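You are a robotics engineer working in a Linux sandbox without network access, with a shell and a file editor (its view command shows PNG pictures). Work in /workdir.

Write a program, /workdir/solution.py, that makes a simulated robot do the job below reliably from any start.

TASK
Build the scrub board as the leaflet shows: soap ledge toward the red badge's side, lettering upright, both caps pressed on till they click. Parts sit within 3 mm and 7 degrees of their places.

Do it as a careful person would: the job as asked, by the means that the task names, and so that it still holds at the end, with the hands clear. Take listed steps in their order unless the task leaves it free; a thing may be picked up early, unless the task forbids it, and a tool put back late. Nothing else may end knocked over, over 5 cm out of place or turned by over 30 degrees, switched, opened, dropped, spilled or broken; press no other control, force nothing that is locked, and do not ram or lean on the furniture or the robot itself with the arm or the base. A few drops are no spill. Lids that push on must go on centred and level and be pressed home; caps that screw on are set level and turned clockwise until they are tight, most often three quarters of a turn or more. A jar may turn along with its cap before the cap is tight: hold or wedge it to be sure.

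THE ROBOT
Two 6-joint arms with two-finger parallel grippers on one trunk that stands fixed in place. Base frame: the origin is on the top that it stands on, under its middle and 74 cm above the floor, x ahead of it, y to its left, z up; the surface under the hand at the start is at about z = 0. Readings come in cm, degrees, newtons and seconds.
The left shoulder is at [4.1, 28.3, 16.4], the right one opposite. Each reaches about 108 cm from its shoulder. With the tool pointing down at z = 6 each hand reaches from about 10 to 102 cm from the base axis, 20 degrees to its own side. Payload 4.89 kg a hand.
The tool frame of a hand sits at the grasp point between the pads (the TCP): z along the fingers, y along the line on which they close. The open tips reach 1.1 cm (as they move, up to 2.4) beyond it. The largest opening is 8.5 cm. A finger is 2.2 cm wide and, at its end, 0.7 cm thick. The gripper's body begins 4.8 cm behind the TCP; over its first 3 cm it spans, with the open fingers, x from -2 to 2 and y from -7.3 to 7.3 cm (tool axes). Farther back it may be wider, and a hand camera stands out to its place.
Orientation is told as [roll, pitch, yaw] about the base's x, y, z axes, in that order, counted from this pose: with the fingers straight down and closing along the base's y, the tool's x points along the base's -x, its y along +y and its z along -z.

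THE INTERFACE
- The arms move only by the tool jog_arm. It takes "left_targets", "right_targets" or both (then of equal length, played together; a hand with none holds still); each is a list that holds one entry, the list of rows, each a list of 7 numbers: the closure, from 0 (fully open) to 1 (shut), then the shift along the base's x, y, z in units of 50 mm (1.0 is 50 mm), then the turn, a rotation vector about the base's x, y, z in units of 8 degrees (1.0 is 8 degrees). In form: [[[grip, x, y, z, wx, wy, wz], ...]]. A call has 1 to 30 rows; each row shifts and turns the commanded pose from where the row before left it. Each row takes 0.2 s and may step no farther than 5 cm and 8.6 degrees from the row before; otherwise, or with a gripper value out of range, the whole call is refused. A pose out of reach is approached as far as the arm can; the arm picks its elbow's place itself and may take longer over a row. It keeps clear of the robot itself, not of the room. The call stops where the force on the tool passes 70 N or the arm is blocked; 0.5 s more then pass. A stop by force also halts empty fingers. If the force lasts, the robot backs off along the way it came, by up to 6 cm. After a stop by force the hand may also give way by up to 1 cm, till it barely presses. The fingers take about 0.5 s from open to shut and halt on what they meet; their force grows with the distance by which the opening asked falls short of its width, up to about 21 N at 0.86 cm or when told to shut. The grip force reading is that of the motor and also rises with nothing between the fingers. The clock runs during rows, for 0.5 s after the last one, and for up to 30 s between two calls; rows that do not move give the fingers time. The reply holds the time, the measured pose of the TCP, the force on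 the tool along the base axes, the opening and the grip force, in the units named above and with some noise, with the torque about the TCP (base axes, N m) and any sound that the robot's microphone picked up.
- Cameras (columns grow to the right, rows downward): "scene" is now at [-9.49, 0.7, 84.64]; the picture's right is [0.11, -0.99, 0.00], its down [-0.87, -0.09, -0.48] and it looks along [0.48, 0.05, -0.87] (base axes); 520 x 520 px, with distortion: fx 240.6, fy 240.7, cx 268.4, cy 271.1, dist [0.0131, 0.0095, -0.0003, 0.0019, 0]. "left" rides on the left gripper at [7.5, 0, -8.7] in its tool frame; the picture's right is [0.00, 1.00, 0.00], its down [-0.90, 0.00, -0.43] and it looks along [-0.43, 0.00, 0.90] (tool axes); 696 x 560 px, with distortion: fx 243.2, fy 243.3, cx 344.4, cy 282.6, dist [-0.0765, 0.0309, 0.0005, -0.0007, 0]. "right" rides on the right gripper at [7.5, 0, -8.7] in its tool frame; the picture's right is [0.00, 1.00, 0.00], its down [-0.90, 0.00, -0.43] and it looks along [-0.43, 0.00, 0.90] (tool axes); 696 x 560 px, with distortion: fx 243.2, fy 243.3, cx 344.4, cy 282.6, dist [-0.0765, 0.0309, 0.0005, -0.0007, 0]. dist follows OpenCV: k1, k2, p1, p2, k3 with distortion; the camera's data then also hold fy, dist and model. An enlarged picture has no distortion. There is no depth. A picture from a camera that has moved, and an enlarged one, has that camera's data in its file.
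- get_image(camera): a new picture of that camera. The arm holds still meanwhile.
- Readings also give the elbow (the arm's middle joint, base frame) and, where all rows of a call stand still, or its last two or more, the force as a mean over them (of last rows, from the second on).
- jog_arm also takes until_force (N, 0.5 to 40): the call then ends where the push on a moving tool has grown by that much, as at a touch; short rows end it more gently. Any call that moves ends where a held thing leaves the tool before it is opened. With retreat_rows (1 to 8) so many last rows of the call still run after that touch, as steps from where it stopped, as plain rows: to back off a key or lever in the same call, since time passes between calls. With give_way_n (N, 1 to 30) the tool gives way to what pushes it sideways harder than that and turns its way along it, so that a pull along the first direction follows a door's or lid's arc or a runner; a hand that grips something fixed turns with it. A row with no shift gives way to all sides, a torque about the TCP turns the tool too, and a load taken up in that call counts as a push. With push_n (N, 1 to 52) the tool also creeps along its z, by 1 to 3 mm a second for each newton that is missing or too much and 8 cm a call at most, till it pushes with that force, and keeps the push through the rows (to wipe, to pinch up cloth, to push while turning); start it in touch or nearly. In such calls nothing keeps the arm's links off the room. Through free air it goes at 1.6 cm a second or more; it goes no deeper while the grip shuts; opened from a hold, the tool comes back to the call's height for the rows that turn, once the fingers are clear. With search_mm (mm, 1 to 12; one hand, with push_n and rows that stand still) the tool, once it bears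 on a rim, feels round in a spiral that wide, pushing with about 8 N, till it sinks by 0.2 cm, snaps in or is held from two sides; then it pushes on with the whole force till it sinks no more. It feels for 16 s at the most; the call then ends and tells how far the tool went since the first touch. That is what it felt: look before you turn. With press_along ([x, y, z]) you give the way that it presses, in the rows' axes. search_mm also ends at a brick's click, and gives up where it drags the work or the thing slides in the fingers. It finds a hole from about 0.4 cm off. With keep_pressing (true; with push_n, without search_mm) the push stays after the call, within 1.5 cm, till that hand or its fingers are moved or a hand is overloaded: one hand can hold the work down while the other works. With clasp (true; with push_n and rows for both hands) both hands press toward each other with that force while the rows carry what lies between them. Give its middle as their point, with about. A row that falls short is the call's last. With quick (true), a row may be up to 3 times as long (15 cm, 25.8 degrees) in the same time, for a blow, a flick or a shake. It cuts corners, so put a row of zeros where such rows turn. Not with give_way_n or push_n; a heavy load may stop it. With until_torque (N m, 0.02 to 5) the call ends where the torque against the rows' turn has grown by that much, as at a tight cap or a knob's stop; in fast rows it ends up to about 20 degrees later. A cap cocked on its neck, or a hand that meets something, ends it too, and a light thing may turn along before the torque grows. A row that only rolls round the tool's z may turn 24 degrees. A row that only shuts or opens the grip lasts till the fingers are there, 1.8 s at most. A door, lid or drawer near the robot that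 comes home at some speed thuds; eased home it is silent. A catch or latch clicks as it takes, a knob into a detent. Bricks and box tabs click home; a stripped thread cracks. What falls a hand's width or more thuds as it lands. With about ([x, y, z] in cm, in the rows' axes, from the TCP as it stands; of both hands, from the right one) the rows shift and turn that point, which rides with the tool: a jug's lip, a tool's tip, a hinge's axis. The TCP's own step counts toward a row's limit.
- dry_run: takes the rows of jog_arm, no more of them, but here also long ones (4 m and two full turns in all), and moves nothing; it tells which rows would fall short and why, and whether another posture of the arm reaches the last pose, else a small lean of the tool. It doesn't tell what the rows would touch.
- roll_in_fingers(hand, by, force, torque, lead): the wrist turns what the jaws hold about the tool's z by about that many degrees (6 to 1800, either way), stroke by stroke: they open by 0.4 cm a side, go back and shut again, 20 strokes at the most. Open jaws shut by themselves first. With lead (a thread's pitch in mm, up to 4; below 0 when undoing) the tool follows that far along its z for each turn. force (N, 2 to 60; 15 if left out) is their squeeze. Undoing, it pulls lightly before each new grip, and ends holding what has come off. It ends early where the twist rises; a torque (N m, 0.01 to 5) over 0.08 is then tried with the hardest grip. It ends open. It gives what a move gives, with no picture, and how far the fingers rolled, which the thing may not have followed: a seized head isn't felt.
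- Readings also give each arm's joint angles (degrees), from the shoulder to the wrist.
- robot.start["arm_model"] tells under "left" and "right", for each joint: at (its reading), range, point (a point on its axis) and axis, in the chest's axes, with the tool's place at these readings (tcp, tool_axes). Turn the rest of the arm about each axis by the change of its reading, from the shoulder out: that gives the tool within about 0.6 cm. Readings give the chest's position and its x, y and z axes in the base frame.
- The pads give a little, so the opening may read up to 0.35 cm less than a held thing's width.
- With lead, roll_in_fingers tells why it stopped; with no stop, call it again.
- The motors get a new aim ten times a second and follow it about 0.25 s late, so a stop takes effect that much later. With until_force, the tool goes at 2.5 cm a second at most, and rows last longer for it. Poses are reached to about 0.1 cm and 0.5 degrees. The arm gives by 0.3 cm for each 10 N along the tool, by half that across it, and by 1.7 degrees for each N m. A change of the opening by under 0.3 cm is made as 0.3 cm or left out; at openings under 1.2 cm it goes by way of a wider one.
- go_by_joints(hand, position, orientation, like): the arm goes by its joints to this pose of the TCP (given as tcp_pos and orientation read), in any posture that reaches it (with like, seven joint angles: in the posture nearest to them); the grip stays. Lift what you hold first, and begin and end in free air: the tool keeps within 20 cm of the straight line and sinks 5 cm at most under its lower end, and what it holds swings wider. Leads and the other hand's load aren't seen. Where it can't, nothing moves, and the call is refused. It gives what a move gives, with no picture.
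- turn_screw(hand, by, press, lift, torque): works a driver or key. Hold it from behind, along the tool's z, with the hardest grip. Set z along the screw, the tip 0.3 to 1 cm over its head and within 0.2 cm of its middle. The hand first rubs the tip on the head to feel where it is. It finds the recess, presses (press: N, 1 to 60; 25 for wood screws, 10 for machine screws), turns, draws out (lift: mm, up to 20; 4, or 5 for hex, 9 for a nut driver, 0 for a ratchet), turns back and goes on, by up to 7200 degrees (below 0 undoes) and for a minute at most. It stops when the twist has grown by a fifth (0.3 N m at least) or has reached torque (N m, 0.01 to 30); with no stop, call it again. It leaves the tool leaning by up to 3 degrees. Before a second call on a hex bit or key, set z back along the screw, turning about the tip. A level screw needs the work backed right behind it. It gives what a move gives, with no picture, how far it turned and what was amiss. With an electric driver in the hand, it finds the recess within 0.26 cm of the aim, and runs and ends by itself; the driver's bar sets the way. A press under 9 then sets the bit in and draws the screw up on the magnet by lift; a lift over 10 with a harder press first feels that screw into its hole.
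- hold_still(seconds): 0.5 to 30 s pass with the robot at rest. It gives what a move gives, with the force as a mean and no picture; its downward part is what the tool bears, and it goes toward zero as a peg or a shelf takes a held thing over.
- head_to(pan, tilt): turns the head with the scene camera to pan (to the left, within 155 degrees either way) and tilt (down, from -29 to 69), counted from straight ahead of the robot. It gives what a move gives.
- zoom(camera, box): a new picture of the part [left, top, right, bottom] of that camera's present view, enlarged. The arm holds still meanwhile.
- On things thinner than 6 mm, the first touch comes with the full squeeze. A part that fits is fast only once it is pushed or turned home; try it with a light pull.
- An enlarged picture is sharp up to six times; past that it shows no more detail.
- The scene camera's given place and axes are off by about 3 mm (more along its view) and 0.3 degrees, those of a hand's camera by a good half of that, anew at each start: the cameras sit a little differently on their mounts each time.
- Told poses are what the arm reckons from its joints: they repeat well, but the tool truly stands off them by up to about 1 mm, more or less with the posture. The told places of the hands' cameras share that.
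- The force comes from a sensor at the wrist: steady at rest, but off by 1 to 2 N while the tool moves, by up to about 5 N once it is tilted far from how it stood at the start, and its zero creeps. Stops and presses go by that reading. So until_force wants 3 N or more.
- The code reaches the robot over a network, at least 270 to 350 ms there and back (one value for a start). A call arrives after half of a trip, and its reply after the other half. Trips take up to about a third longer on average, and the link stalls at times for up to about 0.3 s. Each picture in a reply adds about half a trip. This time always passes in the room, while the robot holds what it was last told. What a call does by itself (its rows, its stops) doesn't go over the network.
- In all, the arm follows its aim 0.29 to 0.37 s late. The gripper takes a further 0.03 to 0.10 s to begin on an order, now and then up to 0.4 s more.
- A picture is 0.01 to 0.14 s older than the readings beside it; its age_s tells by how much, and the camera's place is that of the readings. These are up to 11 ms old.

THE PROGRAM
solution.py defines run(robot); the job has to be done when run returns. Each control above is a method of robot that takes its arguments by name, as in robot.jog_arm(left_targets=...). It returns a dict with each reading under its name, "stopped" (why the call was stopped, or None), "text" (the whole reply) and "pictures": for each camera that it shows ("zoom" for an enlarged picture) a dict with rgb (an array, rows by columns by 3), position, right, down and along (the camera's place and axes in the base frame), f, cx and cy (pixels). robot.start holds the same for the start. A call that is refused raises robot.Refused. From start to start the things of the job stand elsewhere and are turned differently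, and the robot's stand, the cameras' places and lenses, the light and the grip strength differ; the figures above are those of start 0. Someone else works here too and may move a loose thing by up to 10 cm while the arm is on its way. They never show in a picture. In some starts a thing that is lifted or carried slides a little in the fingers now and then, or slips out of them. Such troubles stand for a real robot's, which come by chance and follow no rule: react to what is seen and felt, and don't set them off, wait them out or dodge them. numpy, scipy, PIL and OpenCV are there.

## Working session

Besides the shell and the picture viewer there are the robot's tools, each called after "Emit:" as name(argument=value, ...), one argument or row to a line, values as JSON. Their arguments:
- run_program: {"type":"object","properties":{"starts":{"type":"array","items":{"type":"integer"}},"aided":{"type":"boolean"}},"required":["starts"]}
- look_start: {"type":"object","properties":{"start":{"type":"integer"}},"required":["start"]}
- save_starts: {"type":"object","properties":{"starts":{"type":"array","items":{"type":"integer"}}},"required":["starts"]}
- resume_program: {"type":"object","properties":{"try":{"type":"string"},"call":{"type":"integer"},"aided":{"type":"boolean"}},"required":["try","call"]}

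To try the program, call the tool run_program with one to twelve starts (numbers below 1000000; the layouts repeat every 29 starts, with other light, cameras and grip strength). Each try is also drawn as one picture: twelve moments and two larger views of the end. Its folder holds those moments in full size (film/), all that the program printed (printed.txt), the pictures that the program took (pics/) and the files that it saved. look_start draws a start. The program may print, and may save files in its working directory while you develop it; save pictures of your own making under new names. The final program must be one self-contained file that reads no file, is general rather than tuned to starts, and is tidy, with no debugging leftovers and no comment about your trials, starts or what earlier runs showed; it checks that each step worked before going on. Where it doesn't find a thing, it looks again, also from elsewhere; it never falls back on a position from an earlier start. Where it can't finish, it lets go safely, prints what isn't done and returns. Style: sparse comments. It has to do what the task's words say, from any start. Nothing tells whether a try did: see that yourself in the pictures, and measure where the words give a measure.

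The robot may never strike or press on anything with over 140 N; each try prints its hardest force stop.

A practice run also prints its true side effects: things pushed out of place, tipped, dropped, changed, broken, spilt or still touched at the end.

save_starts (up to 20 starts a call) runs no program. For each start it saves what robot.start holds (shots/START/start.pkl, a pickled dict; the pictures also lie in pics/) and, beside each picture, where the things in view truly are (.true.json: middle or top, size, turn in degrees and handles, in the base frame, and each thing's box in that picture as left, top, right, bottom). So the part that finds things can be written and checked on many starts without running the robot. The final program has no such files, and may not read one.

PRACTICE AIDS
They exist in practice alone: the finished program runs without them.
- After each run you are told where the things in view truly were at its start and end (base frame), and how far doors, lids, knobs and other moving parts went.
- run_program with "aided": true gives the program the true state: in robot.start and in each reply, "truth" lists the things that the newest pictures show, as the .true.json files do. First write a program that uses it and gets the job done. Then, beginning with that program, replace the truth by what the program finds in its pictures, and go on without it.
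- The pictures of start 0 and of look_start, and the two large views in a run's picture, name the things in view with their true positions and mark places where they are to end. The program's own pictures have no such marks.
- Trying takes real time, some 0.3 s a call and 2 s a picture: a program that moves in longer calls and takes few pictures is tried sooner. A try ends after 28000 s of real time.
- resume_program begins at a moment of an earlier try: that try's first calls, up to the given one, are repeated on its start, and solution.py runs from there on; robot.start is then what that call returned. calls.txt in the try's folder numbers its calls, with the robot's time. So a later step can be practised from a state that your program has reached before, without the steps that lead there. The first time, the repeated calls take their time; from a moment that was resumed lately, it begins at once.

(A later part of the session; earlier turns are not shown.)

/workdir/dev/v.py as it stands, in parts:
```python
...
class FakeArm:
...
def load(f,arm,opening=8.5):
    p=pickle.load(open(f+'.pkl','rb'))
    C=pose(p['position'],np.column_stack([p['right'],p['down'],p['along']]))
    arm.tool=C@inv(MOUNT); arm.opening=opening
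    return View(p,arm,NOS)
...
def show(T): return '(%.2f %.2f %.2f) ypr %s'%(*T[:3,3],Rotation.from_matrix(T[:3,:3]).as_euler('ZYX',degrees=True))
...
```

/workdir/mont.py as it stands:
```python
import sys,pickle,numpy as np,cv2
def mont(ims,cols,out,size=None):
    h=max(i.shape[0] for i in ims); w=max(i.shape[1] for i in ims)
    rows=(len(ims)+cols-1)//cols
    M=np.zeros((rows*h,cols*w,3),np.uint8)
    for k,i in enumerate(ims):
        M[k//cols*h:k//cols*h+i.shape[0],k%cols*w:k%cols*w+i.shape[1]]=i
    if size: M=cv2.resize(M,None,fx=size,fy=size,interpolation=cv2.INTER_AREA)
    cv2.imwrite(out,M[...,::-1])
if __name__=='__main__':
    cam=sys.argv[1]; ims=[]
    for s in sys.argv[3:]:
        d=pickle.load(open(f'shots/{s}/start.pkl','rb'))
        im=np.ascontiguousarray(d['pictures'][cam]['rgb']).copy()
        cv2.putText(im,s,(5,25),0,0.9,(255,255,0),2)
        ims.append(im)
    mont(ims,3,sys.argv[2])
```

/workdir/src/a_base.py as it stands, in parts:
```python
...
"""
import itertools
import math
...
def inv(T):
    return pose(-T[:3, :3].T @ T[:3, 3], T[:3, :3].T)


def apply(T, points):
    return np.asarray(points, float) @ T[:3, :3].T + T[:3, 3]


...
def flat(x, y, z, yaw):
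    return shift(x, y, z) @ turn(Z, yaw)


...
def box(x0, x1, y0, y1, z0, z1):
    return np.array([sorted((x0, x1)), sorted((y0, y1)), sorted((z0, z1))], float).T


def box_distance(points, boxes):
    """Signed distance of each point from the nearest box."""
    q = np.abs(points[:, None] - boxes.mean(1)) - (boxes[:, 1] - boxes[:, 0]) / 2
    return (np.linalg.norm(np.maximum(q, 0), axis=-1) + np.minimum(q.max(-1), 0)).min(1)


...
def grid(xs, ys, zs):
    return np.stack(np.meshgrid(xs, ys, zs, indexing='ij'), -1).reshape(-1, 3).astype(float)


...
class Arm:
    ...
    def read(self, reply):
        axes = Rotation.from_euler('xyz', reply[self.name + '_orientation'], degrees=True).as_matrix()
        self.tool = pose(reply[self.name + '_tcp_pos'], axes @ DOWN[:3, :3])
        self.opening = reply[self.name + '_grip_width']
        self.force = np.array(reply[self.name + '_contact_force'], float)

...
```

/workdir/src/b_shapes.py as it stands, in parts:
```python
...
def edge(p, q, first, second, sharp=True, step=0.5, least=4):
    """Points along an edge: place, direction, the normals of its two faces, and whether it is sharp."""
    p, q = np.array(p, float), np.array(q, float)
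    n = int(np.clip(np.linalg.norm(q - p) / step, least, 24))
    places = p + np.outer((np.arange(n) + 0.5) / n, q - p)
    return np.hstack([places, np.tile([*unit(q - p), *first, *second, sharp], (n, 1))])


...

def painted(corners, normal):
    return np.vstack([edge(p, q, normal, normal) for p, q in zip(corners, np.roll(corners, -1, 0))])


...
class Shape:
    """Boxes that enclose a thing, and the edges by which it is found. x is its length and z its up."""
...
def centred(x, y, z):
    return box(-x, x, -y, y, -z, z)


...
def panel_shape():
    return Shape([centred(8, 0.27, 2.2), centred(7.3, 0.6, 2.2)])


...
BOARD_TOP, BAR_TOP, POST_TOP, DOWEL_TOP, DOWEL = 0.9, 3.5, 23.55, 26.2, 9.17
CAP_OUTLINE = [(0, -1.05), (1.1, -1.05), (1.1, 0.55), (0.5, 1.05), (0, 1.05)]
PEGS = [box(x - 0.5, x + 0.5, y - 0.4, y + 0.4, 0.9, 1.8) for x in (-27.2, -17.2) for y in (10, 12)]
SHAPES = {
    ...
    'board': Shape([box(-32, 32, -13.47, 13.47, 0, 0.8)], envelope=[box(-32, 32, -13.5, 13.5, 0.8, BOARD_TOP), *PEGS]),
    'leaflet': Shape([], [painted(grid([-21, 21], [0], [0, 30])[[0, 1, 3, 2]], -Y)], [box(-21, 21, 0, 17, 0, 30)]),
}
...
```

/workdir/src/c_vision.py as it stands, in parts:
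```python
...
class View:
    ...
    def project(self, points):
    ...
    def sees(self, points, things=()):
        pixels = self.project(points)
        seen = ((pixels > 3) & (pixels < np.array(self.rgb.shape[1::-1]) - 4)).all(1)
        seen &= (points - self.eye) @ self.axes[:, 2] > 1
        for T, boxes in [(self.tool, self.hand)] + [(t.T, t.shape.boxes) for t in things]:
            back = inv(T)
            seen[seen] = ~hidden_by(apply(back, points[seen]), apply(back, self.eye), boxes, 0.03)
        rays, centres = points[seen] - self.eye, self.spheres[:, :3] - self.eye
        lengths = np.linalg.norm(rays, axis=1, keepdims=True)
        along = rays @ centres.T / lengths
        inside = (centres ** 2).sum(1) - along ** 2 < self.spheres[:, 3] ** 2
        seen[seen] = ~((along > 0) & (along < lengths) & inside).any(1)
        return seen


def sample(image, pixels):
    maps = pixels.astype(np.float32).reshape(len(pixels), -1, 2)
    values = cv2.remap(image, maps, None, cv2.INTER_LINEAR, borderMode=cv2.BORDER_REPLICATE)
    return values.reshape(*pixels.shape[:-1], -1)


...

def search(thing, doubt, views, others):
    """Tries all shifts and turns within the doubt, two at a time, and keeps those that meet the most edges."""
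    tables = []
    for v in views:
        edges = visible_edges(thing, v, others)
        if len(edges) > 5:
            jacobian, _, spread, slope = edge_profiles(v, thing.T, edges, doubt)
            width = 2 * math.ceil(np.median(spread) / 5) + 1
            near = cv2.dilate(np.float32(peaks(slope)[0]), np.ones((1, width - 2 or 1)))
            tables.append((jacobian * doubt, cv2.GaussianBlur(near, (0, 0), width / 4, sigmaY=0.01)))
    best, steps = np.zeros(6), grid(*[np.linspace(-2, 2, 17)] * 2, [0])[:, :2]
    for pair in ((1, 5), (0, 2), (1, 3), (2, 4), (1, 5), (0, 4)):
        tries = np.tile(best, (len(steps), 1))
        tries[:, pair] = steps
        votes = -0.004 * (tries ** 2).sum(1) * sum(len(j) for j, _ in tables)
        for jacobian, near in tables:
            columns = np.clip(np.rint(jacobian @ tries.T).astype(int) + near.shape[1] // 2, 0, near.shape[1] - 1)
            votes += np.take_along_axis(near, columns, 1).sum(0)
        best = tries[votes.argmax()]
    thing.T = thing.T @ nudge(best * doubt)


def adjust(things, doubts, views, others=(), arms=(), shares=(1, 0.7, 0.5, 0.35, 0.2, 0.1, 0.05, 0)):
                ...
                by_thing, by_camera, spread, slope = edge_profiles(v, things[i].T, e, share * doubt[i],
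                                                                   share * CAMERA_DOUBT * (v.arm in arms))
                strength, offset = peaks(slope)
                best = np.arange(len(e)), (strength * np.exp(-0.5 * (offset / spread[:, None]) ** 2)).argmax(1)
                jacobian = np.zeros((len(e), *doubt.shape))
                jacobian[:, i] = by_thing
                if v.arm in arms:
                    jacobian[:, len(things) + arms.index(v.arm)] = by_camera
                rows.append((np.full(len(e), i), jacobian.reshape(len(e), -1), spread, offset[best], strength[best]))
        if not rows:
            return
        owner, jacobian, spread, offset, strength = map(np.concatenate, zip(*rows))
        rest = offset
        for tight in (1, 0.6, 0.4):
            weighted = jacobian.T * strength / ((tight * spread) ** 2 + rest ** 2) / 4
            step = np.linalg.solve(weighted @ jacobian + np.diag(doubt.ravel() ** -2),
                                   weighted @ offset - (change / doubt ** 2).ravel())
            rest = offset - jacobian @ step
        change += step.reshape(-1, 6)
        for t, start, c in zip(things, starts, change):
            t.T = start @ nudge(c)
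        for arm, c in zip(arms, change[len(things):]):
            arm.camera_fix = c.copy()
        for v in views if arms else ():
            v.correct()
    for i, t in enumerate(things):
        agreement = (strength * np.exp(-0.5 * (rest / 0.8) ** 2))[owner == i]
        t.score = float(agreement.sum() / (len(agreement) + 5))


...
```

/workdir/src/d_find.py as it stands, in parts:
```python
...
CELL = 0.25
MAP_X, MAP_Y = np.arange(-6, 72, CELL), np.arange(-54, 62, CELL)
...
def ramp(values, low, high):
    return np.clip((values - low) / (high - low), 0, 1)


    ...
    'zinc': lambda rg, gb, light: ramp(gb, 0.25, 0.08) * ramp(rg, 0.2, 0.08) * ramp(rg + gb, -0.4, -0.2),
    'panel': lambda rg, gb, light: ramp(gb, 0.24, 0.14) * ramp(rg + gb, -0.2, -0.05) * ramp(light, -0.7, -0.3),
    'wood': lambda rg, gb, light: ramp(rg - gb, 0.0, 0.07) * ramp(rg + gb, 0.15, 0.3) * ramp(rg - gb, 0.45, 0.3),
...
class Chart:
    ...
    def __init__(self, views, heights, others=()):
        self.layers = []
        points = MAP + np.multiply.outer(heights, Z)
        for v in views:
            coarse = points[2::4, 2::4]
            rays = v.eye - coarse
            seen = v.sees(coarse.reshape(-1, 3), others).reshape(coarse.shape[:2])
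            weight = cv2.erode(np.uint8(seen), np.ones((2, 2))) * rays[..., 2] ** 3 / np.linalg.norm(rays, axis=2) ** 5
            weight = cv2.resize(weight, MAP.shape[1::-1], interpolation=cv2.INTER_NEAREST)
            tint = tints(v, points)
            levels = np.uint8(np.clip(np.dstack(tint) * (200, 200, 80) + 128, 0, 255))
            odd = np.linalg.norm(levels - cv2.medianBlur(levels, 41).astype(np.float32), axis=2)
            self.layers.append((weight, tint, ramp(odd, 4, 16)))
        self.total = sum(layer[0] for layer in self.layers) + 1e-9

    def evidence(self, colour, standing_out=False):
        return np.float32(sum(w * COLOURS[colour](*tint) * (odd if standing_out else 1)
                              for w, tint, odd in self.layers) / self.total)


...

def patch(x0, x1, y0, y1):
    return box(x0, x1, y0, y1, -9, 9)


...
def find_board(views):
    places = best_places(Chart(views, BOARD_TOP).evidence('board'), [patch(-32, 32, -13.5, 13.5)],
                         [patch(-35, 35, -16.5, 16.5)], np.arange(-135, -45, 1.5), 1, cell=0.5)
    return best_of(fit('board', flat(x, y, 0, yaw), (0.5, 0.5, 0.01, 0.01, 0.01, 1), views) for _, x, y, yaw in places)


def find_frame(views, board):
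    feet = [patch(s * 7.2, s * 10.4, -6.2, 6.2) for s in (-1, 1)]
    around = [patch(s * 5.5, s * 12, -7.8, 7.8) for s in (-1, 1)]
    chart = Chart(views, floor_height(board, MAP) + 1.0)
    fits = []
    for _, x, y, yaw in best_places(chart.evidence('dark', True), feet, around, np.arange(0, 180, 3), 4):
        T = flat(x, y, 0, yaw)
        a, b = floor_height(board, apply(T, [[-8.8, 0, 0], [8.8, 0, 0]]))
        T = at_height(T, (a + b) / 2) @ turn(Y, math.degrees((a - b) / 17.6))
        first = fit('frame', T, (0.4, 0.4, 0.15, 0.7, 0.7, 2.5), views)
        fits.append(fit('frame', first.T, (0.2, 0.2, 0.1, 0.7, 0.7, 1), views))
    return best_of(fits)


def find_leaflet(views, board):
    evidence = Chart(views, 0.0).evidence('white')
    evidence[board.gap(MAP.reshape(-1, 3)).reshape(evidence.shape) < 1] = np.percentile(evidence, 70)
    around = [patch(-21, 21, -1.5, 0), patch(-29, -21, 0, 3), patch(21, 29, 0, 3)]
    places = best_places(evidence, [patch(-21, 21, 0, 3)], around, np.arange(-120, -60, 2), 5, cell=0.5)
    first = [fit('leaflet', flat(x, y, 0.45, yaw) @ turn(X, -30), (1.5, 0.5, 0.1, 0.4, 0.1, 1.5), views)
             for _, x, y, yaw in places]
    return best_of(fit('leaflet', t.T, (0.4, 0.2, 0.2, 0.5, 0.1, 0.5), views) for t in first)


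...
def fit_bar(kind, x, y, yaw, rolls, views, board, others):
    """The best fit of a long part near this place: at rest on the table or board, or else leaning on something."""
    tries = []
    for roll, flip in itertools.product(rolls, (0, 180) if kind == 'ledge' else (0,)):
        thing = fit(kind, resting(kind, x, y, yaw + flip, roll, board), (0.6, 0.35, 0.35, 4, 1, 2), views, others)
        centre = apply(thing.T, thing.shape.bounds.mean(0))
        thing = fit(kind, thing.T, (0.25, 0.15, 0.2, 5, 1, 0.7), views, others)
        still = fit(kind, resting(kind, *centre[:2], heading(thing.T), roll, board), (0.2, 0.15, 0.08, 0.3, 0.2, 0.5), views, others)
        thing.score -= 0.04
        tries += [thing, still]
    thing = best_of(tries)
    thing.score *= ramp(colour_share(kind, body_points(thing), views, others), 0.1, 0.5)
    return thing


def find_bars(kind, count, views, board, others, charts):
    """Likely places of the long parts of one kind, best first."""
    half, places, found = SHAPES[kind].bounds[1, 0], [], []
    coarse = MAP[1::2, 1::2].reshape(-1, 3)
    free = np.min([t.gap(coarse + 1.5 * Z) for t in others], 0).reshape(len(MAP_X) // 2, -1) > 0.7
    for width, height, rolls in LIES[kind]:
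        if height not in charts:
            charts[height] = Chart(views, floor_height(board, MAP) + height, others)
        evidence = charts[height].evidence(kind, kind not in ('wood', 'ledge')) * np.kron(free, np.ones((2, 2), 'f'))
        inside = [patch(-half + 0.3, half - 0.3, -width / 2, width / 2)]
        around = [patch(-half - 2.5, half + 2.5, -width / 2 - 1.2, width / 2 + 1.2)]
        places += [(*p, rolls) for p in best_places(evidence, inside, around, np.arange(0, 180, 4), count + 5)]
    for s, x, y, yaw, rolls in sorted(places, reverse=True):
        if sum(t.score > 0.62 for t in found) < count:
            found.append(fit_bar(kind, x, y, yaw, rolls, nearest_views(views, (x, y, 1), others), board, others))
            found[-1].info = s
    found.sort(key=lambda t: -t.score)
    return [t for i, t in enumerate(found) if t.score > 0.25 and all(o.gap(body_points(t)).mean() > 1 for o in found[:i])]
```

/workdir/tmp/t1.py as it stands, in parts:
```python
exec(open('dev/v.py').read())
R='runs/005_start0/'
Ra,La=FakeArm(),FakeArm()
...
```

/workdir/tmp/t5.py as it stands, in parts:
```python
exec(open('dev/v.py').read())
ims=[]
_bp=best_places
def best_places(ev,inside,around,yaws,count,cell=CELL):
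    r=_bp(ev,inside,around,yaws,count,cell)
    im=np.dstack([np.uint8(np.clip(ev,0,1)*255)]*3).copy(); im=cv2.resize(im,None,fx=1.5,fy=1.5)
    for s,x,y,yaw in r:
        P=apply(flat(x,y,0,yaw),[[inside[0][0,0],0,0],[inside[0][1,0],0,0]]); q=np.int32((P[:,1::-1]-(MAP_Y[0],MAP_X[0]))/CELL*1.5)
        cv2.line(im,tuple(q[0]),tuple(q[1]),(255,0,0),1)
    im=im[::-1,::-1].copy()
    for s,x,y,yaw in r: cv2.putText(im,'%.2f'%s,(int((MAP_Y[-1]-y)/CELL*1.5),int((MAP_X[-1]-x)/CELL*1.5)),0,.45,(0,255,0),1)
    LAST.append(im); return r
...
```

View /workdir/tmp/a.png

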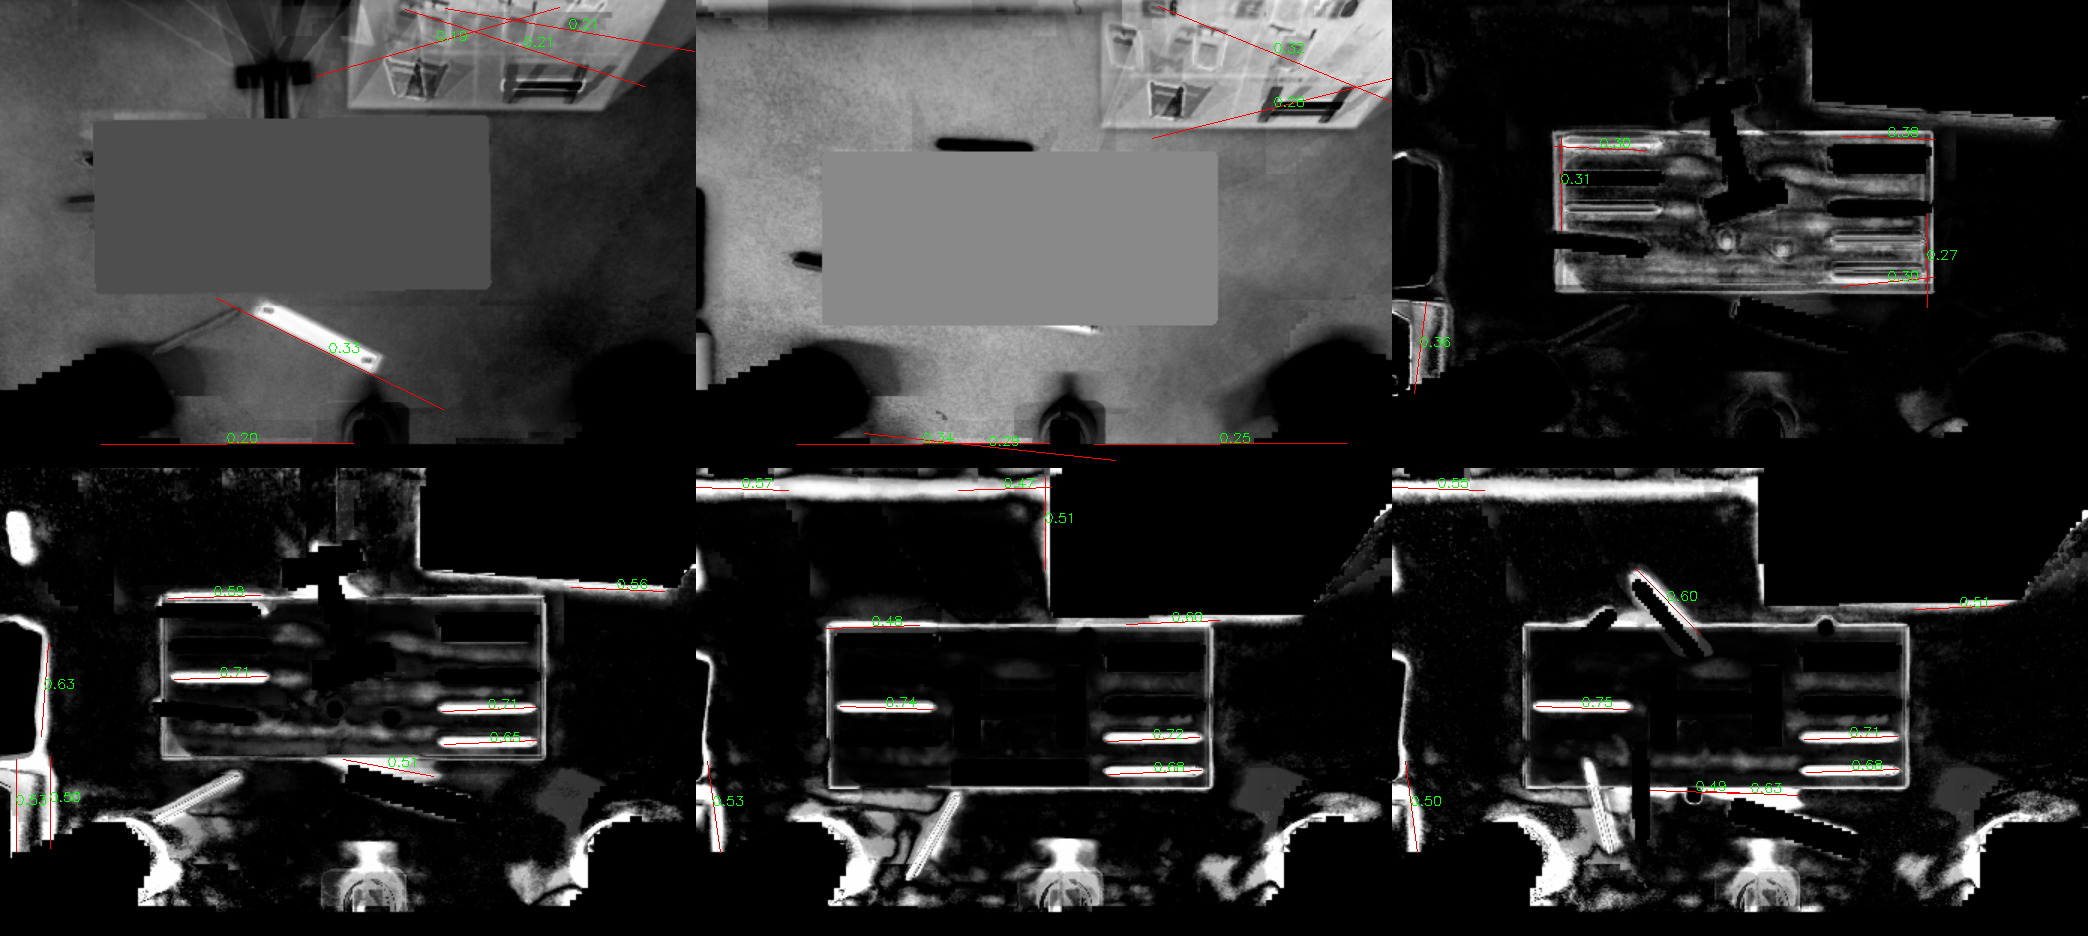

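```bash
cd /workdir && python - <<'E'
s=open('src/d_find.py').read()
a=s.index('def best_places'); b=s.index('def patch')
s=s[:a]+'''def best_places(evidence, inside, around, yaws, count):
    """Where the evidence fills the patches inside, but none of those around: (score, x, y, yaw), best first."""
    def mean_over(image, b):
        size, centre = np.maximum(np.rint(np.ptp(b, axis=0) / CELL), 1).astype(int), np.rint(b.mean(0) / CELL).astype(int)
        return np.roll(cv2.blur(image, (size[1], size[0])), -centre[:2], (0, 1))

    side, scores = int(np.hypot(*evidence.shape)), []
    for yaw in yaws:
        warp = cv2.getRotationMatrix2D((evidence.shape[1] / 2, evidence.shape[0] / 2), -float(yaw), 1)
        warp[:, 2] += (side - np.array(evidence.shape[::-1])) / 2
        image = cv2.warpAffine(evidence, warp, (side, side))
        fill = sum(mean_over(image, b) for b in inside) / len(inside)
        rims = [mean_over(image, b) for b in around]
        score = fill - (functools.reduce(np.maximum, rims) + sum(rims) / len(rims)) / 2
        scores.append(cv2.warpAffine(score, warp, evidence.shape[::-1], flags=cv2.WARP_INVERSE_MAP | cv2.INTER_LINEAR))
    best, which, places = np.max(scores, 0), np.argmax(scores, 0), []
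    tops = np.argwhere((best >= cv2.dilate(best, np.ones((7, 7)))) & (best > 0.08))
    for i, j in sorted(tops, key=lambda p: -best[tuple(p)]):
        x, y = MAP_X[i], MAP_Y[j]
        if all(box_distance(apply(inv(flat(a, b, 0, c)), [[x, y, 0]]), np.array(inside)) > 0.5 for _, a, b, c in places):
            places.append((best[i, j], x, y, yaws[which[i, j]]))
        if len(places) == count:
            break
    return places


def rim(x, y, ends, sides):
    return ([patch(s * x, s * (x + ends), -y, y) for s in (-1, 1)]
            + [patch(-x, x, s * y, s * (y + sides)) for s in (-1, 1)])


'''+s[b:]
s=s.replace("""                         [patch(-35, 35, -16.5, 16.5)], np.arange(-135, -45, 1.5), 1, cell=0.5)""","""                         rim(32, 13.5, 3, 3), np.arange(-135, -45, 2), 1)""")
s=s.replace("around = [patch(s * 5.5, s * 12, -7.8, 7.8) for s in (-1, 1)]","around = rim(10.6, 6.4, 1.5, 1.5) + [patch(-7, 7, -6.2, 6.2)]")
s=s.replace("np.arange(-120, -60, 2), 5, cell=0.5)","np.arange(-120, -60, 2), 5)")
s=s.replace("""[patch(-21, 21, -1.5, 0), patch(-29, -21, 0, 3), patch(21, 29, 0, 3)]
    places = best_places(evidence, [patch(-21, 21, 0, 3)]""","""[patch(-21, 0, -1.2, 0), patch(0, 21, -1.2, 0), patch(-26, -22, 0, 2), patch(22, 26, 0, 2)]
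    places = best_places(evidence, [patch(-21, 21, 0, 2)]""")
s=s.replace("around = [patch(-half - 2.5, half + 2.5, -width / 2 - 1.2, width / 2 + 1.2)]","around = rim(half + 0.4, width / 2 + 0.3, 3, 1)")
s=s.replace("cv2.medianBlur(levels, 41)","cv2.medianBlur(levels, 37)")
s=s.replace("ramp(gb, 0.24, 0.14) * ramp(rg + gb, -0.2, -0.05)","ramp(gb, 0.21, 0.13) * ramp(rg + gb, -0.2, -0.05)")
open('src/d_find.py','w').write(s)
s=open('src/a_base.py').read()
s=s.replace("import itertools","import functools\nimport itertools")
open('src/a_base.py','w').write(s)
E
sed -i 's/def best_places(ev,inside,around,yaws,count,cell=CELL)/def best_places(ev,inside,around,yaws,count)/; s/_bp(ev,inside,around,yaws,count,cell)/_bp(ev,inside,around,yaws,count)/' tmp/t5.py
python tmp/t3.py $(seq 100 111) 2>&1 | cut -c1-260
cat > tmp/t6.py <<'E'
exec(open('dev/v.py').read())
R='runs/005_start0/'; La=FakeArm()
vs=[load(R+n,La) for n in ['G','G_0','G_1','G_2']]
t=fit('panel',flat(48.1,25.2,3.1,-90),[.3,.3,.3,1,1,1],vs); print(show(t.T),t.score)
ims=[]
for v in vs[1:]:
    P=apply(t.T,grid(np.arange(-8.5,8.5,.01),[-.6],np.arange(2.5,-2.5,-.01))).reshape(1700,500,3).transpose(1,0,2)
    im=np.uint8(sample(v.soft,v.project(P.reshape(-1,3)).reshape(500,1700,2))).copy()
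    for u in range(-8,9): cv2.line(im,(850+u*100,0),(850+u*100,25),(0,255,255),1); cv2.putText(im,str(u),(853+u*100,20),0,.5,(0,255,255),1)
    for u in range(-2,3): cv2.line(im,(0,250-u*100),(25,250-u*100),(0,255,255),1)
    ims.append(im)
mont(ims[:1],1,'tmp/a.png')
E
python tmp/t6.py
```

```text
100 frame 0.75 leaflet 0.91 e0.2 | ledge 0.79!t5/0 | wood 0.73 0.67!t6/0 0.62 | rail 0.83 | panel 0.65 | zinc 0.75 0.71 0.68 0.67 0.30FALSE time 8.8
101 frame 0.80 leaflet 0.92 e0.1 | ledge 0.73 | wood 0.68!t6/0 0.68 0.66 | rail 0.75 | panel 0.77 | zinc 0.69 0.69 0.67 0.58FALSE 0.49FALSE time 9.4
102 frame 0.77 leaflet 0.91 e0.1 | ledge 0.78 | wood 0.72 0.69!t6/0 0.58 | rail 0.80 | panel 0.77 | zinc 0.72!t6/0 0.69 0.68 0.36FALSE 0.35FALSE time 11.0
103 frame 0.74 leaflet 0.90 e0.1 | ledge 0.78 | wood 0.71 0.69 0.53!t70/0 0.38FALSE | rail 0.75 | panel 0.61 0.49FALSE | zinc 0.71 0.70 0.70!t7/0 0.69 time 10.5
104 frame 0.73 leaflet 0.88 e0.2 | ledge 0.78 | wood 0.70 0.64 0.59 0.38FALSE | rail 0.65 | panel 0.72 | zinc 0.71 0.70 0.69 0.69 0.61FALSE time 10.1
105 frame 0.77 leaflet 0.51 e1.2 | ledge 0.84 | wood 0.69 0.68 0.63!t8/0 | rail 0.77 | panel 0.69 | zinc 0.70 0.69 0.64!e0.8 0.62!e0.6 time 8.1
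106 frame 0.74 leaflet 0.87 e0.1 | ledge 0.75 | wood 0.68 0.64 0.57 | rail 0.76 | panel 0.72 | zinc 0.75 0.70 0.70 0.66 0.47FALSE time 9.9
107 frame 0.80 leaflet 0.64 e0.7 | ledge 0.81 | wood 0.68 0.67 0.57 0.41FALSE | rail 0.82!t5/0 | panel 0.78 | zinc 0.75 0.74 0.73 0.64 time 8.8
108 frame 0.78 leaflet 0.65 e0.7 | ledge 0.81 | wood 0.69 0.60 0.58 0.42FALSE | rail 0.67 | panel 0.66!t85/90 | zinc 0.76 0.71 0.70 0.63 0.31FALSE time 8.6
109 frame 0.77 leaflet 0.91 e0.0 | ledge 0.81!t4/0 | wood 0.60 0.59 0.57 0.39FALSE | rail 0.77 | panel 0.69!t3/0 | zinc 0.69 0.69 0.63!e0.7 0.62!e0.7 time 8.2
110 frame 0.72 leaflet 0.88 e0.2 | ledge 0.77 | wood 0.68 0.59!t12/0 0.56 0.39FALSE | rail 0.70 | panel 0.45!e0.4!t16/0 0.45FALSE | zinc 0.70 0.69 0.66 0.62FALSE 0.59!e0.6 time 10.6
111 frame 0.74 leaflet 0.90 e0.0 | ledge 0.78 | wood 0.65 0.64 0.59!t12/0 0.46FALSE | rail 0.74 | panel 0.75 | zinc 0.73 0.67!t4/0 0.64 0.60!e0.8 0.35FALSE time 9.6
(48.37 25.16 3.02) ypr [-90.1    0.05   2.02] 0.7211276118336934
```

View /workdir/tmp/a.png

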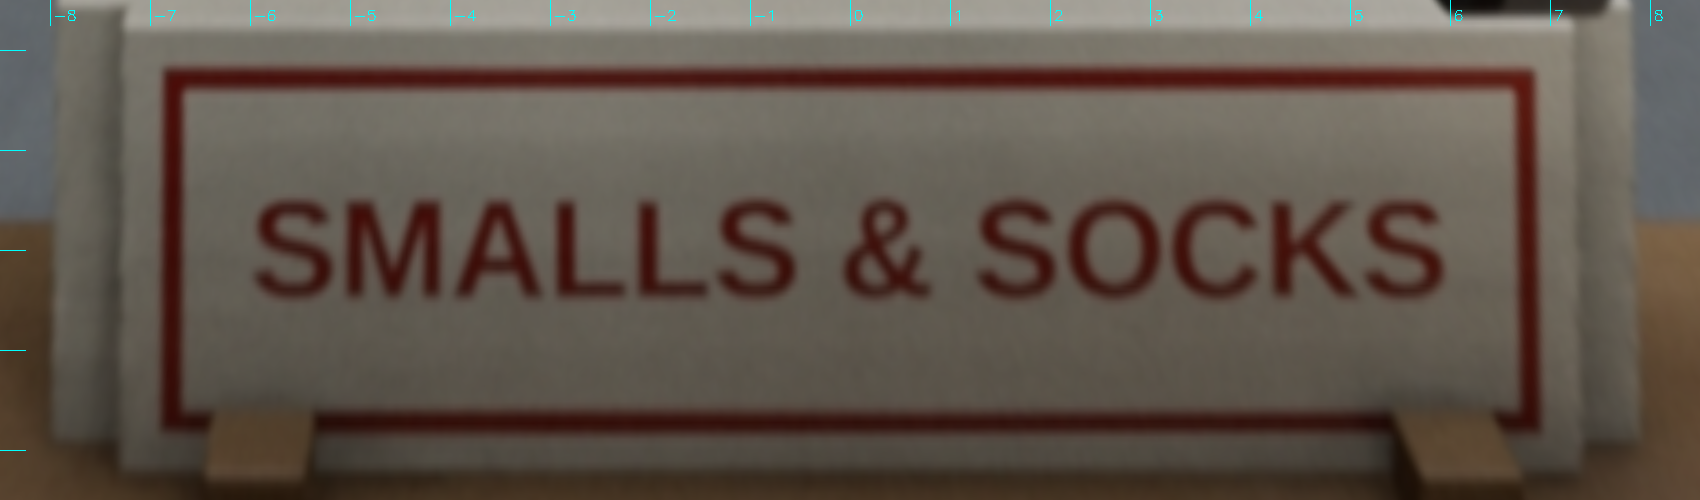

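```bash
cd /workdir && python - <<'E'
s=open('src/c_vision.py').read()
s=s.replace('''def search(thing''','''def balance(edges):
    """Weights by which the few edges across a thing count as much as those along it."""
    along = np.abs(edges[:, 3]) > 0.9
    return np.where(along, 0.5 / (along.mean() + 0.1), 0.5 / (1.1 - along.mean()))


def search(thing''')
s=s.replace("tables.append((jacobian * doubt, cv2.GaussianBlur(near, (0, 0), width / 4, sigmaY=0.01)))","near = cv2.GaussianBlur(near, (0, 0), width / 4, sigmaY=0.01)\n            tables.append((jacobian * doubt, near * balance(edges)[:, None]))")
s=s.replace("rows.append((np.full(len(e), i), jacobian.reshape(len(e), -1), spread, offset[best], strength[best]))","rows.append((np.full(len(e), i), balance(e), jacobian.reshape(len(e), -1), spread, offset[best],\n                             strength[best]))")
s=s.replace("owner, jacobian, spread, offset, strength = map","owner, worth, jacobian, spread, offset, strength = map")
s=s.replace("""        agreement = (strength * np.exp(-0.5 * (rest / 0.8) ** 2))[owner == i]
        t.score = float(agreement.sum() / (len(agreement) + 5))""","""        agreement = (worth * strength * np.exp(-0.5 * (rest / 0.9) ** 2))[owner == i]
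        t.score = float(agreement.sum() / (worth[owner == i].sum() + 5))""")
s=s.replace("- along ** 2 < self.spheres[:, 3] ** 2","- along ** 2 < (self.spheres[:, 3] + 1) ** 2")
open('src/c_vision.py','w').write(s)
s=open('src/b_shapes.py').read()
s=s.replace('''def painted(corners, normal):
    return np.vstack([edge(p, q, normal, normal) for p, q in zip(corners, np.roll(corners, -1, 0))])''','''def painted(x, y, z0, z1):
    """A rectangle on the upright face at y."""
    corners, normal = grid([-x, x], [y], [z0, z1])[[0, 1, 3, 2]], Y * np.sign(y)
    return np.vstack([edge(p, q, normal, normal) for p, q in zip(corners, np.roll(corners, -1, 0))])''')
s=s.replace("return Shape([centred(8, 0.27, 2.2), centred(7.3, 0.6, 2.2)])","""border = [painted(x, y, -z, z) for y in (-0.6, 0.6) for x, z in ((6.87, 1.8), (6.68, 1.61))]
    return Shape([centred(8, 0.27, 2.2), centred(7.3, 0.6, 2.2)], border)""")
s=s.replace("[painted(grid([-21, 21], [0], [0, 30])[[0, 1, 3, 2]], -Y)]","[painted(21, -0.01, 0, 30), painted(20.3, -0.01, 0.7, 29.3)]")
s=s.replace("for x in (-27.2, -17.2)","for x in (-28.1, -16.3)").replace("box(x - 0.5, x + 0.5, y - 0.4, y + 0.4, 0.9, 1.8)","box(x - 0.5, x + 0.5, y - 0.4, y + 0.4, BOARD_TOP, 1.8)")
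open('src/b_shapes.py','w').write(s)
s=open('src/d_find.py').read()
s=s.replace("np.arange(0, 180, 4), count + 5)","np.arange(0, 180, 4), count + 7)")
s=s.replace("(0.6, 0.35, 0.35, 4, 1, 2), views","(0.7, 0.35, 0.35, 4, 1, 2), views")
open('src/d_find.py','w').write(s)
E
python tmp/t3.py $(seq 100 111) 2>&1 | cut -c1-260
```

```text
100 frame 0.78 leaflet 0.56 e0.2 | ledge 0.81!t5/0 | wood 0.74 0.68!t6/0 0.67 | rail 0.84 | panel 0.60!t73/78 0.49FALSE | zinc 0.76 0.72 0.71 0.69 time 9.5
101 frame 0.82 leaflet 0.53 e0.1 | ledge 0.77 | wood 0.71 0.70 0.69!t6/0 | rail 0.77 | panel 0.72 | zinc 0.70 0.70 0.67 0.47!e2.5 0.37FALSE time 8.6
102 frame 0.79 leaflet 0.57 e0.1 | ledge 0.81 | wood 0.72 0.69 0.63 | rail 0.81 | panel 0.74 | zinc 0.73!t6/0 0.70 0.70 0.69 0.36FALSE time 8.9
103 frame 0.77 leaflet 0.56 e0.1 | ledge 0.81 | wood 0.73 0.70 0.57 0.40FALSE | rail 0.77 | panel 0.58 0.56FALSE | zinc 0.73 0.71 0.70 0.70 time 11.7
104 frame 0.76 leaflet 0.50 e0.2 | ledge 0.81 | wood 0.72 0.66 0.63 | rail 0.68 | panel 0.71 | zinc 0.72 0.71 0.70 0.70 0.59FALSE time 8.3
105 frame 0.78 leaflet 0.25 e26.9 | ledge 0.85 | wood 0.73 0.72 0.64 | rail 0.79 | panel 0.71 | zinc 0.74 0.74 0.72 0.69 time 7.8
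106 frame 0.77 leaflet 0.53 e0.1 | ledge 0.78 | wood 0.70 0.67 0.61 | rail 0.77 | panel 0.68 | zinc 0.76 0.73 0.70 0.68 0.47FALSE time 8.7
107 frame 0.81 leaflet 0.60 e0.0 | ledge 0.83 | wood 0.72 0.69 0.64 | rail 0.83 | panel 0.72 | zinc 0.76 0.76 0.75 0.67 time 7.6
108 frame 0.80 leaflet 0.57 e0.1 | ledge 0.83 | wood 0.72 0.65 0.64 | rail 0.70 | panel 0.59!t86/90 0.38FALSE | zinc 0.75 0.72 0.72 0.66 time 9.5
109 frame 0.79 leaflet 0.55 e0.0 | ledge 0.82 | wood 0.64 0.64 0.63 | rail 0.78 | panel 0.69 | zinc 0.74 0.72 0.71 0.69 time 7.4
110 frame 0.73 leaflet 0.49 e0.2 | ledge 0.78 | wood 0.69 0.63 0.60!t12/0 0.41FALSE | rail 0.73 | panel 0.50FALSE 0.45FALSE | zinc 0.70 0.69 0.56!e0.6 0.31FALSE 0.30FALSE time 12.4
111 frame 0.76 leaflet 0.54 e0.1 | ledge 0.80 | wood 0.68 0.67 0.60!t12/0 0.41FALSE | rail 0.76 | panel 0.72 | zinc 0.74 0.70 0.68 0.65 0.36FALSE time 8.9
```

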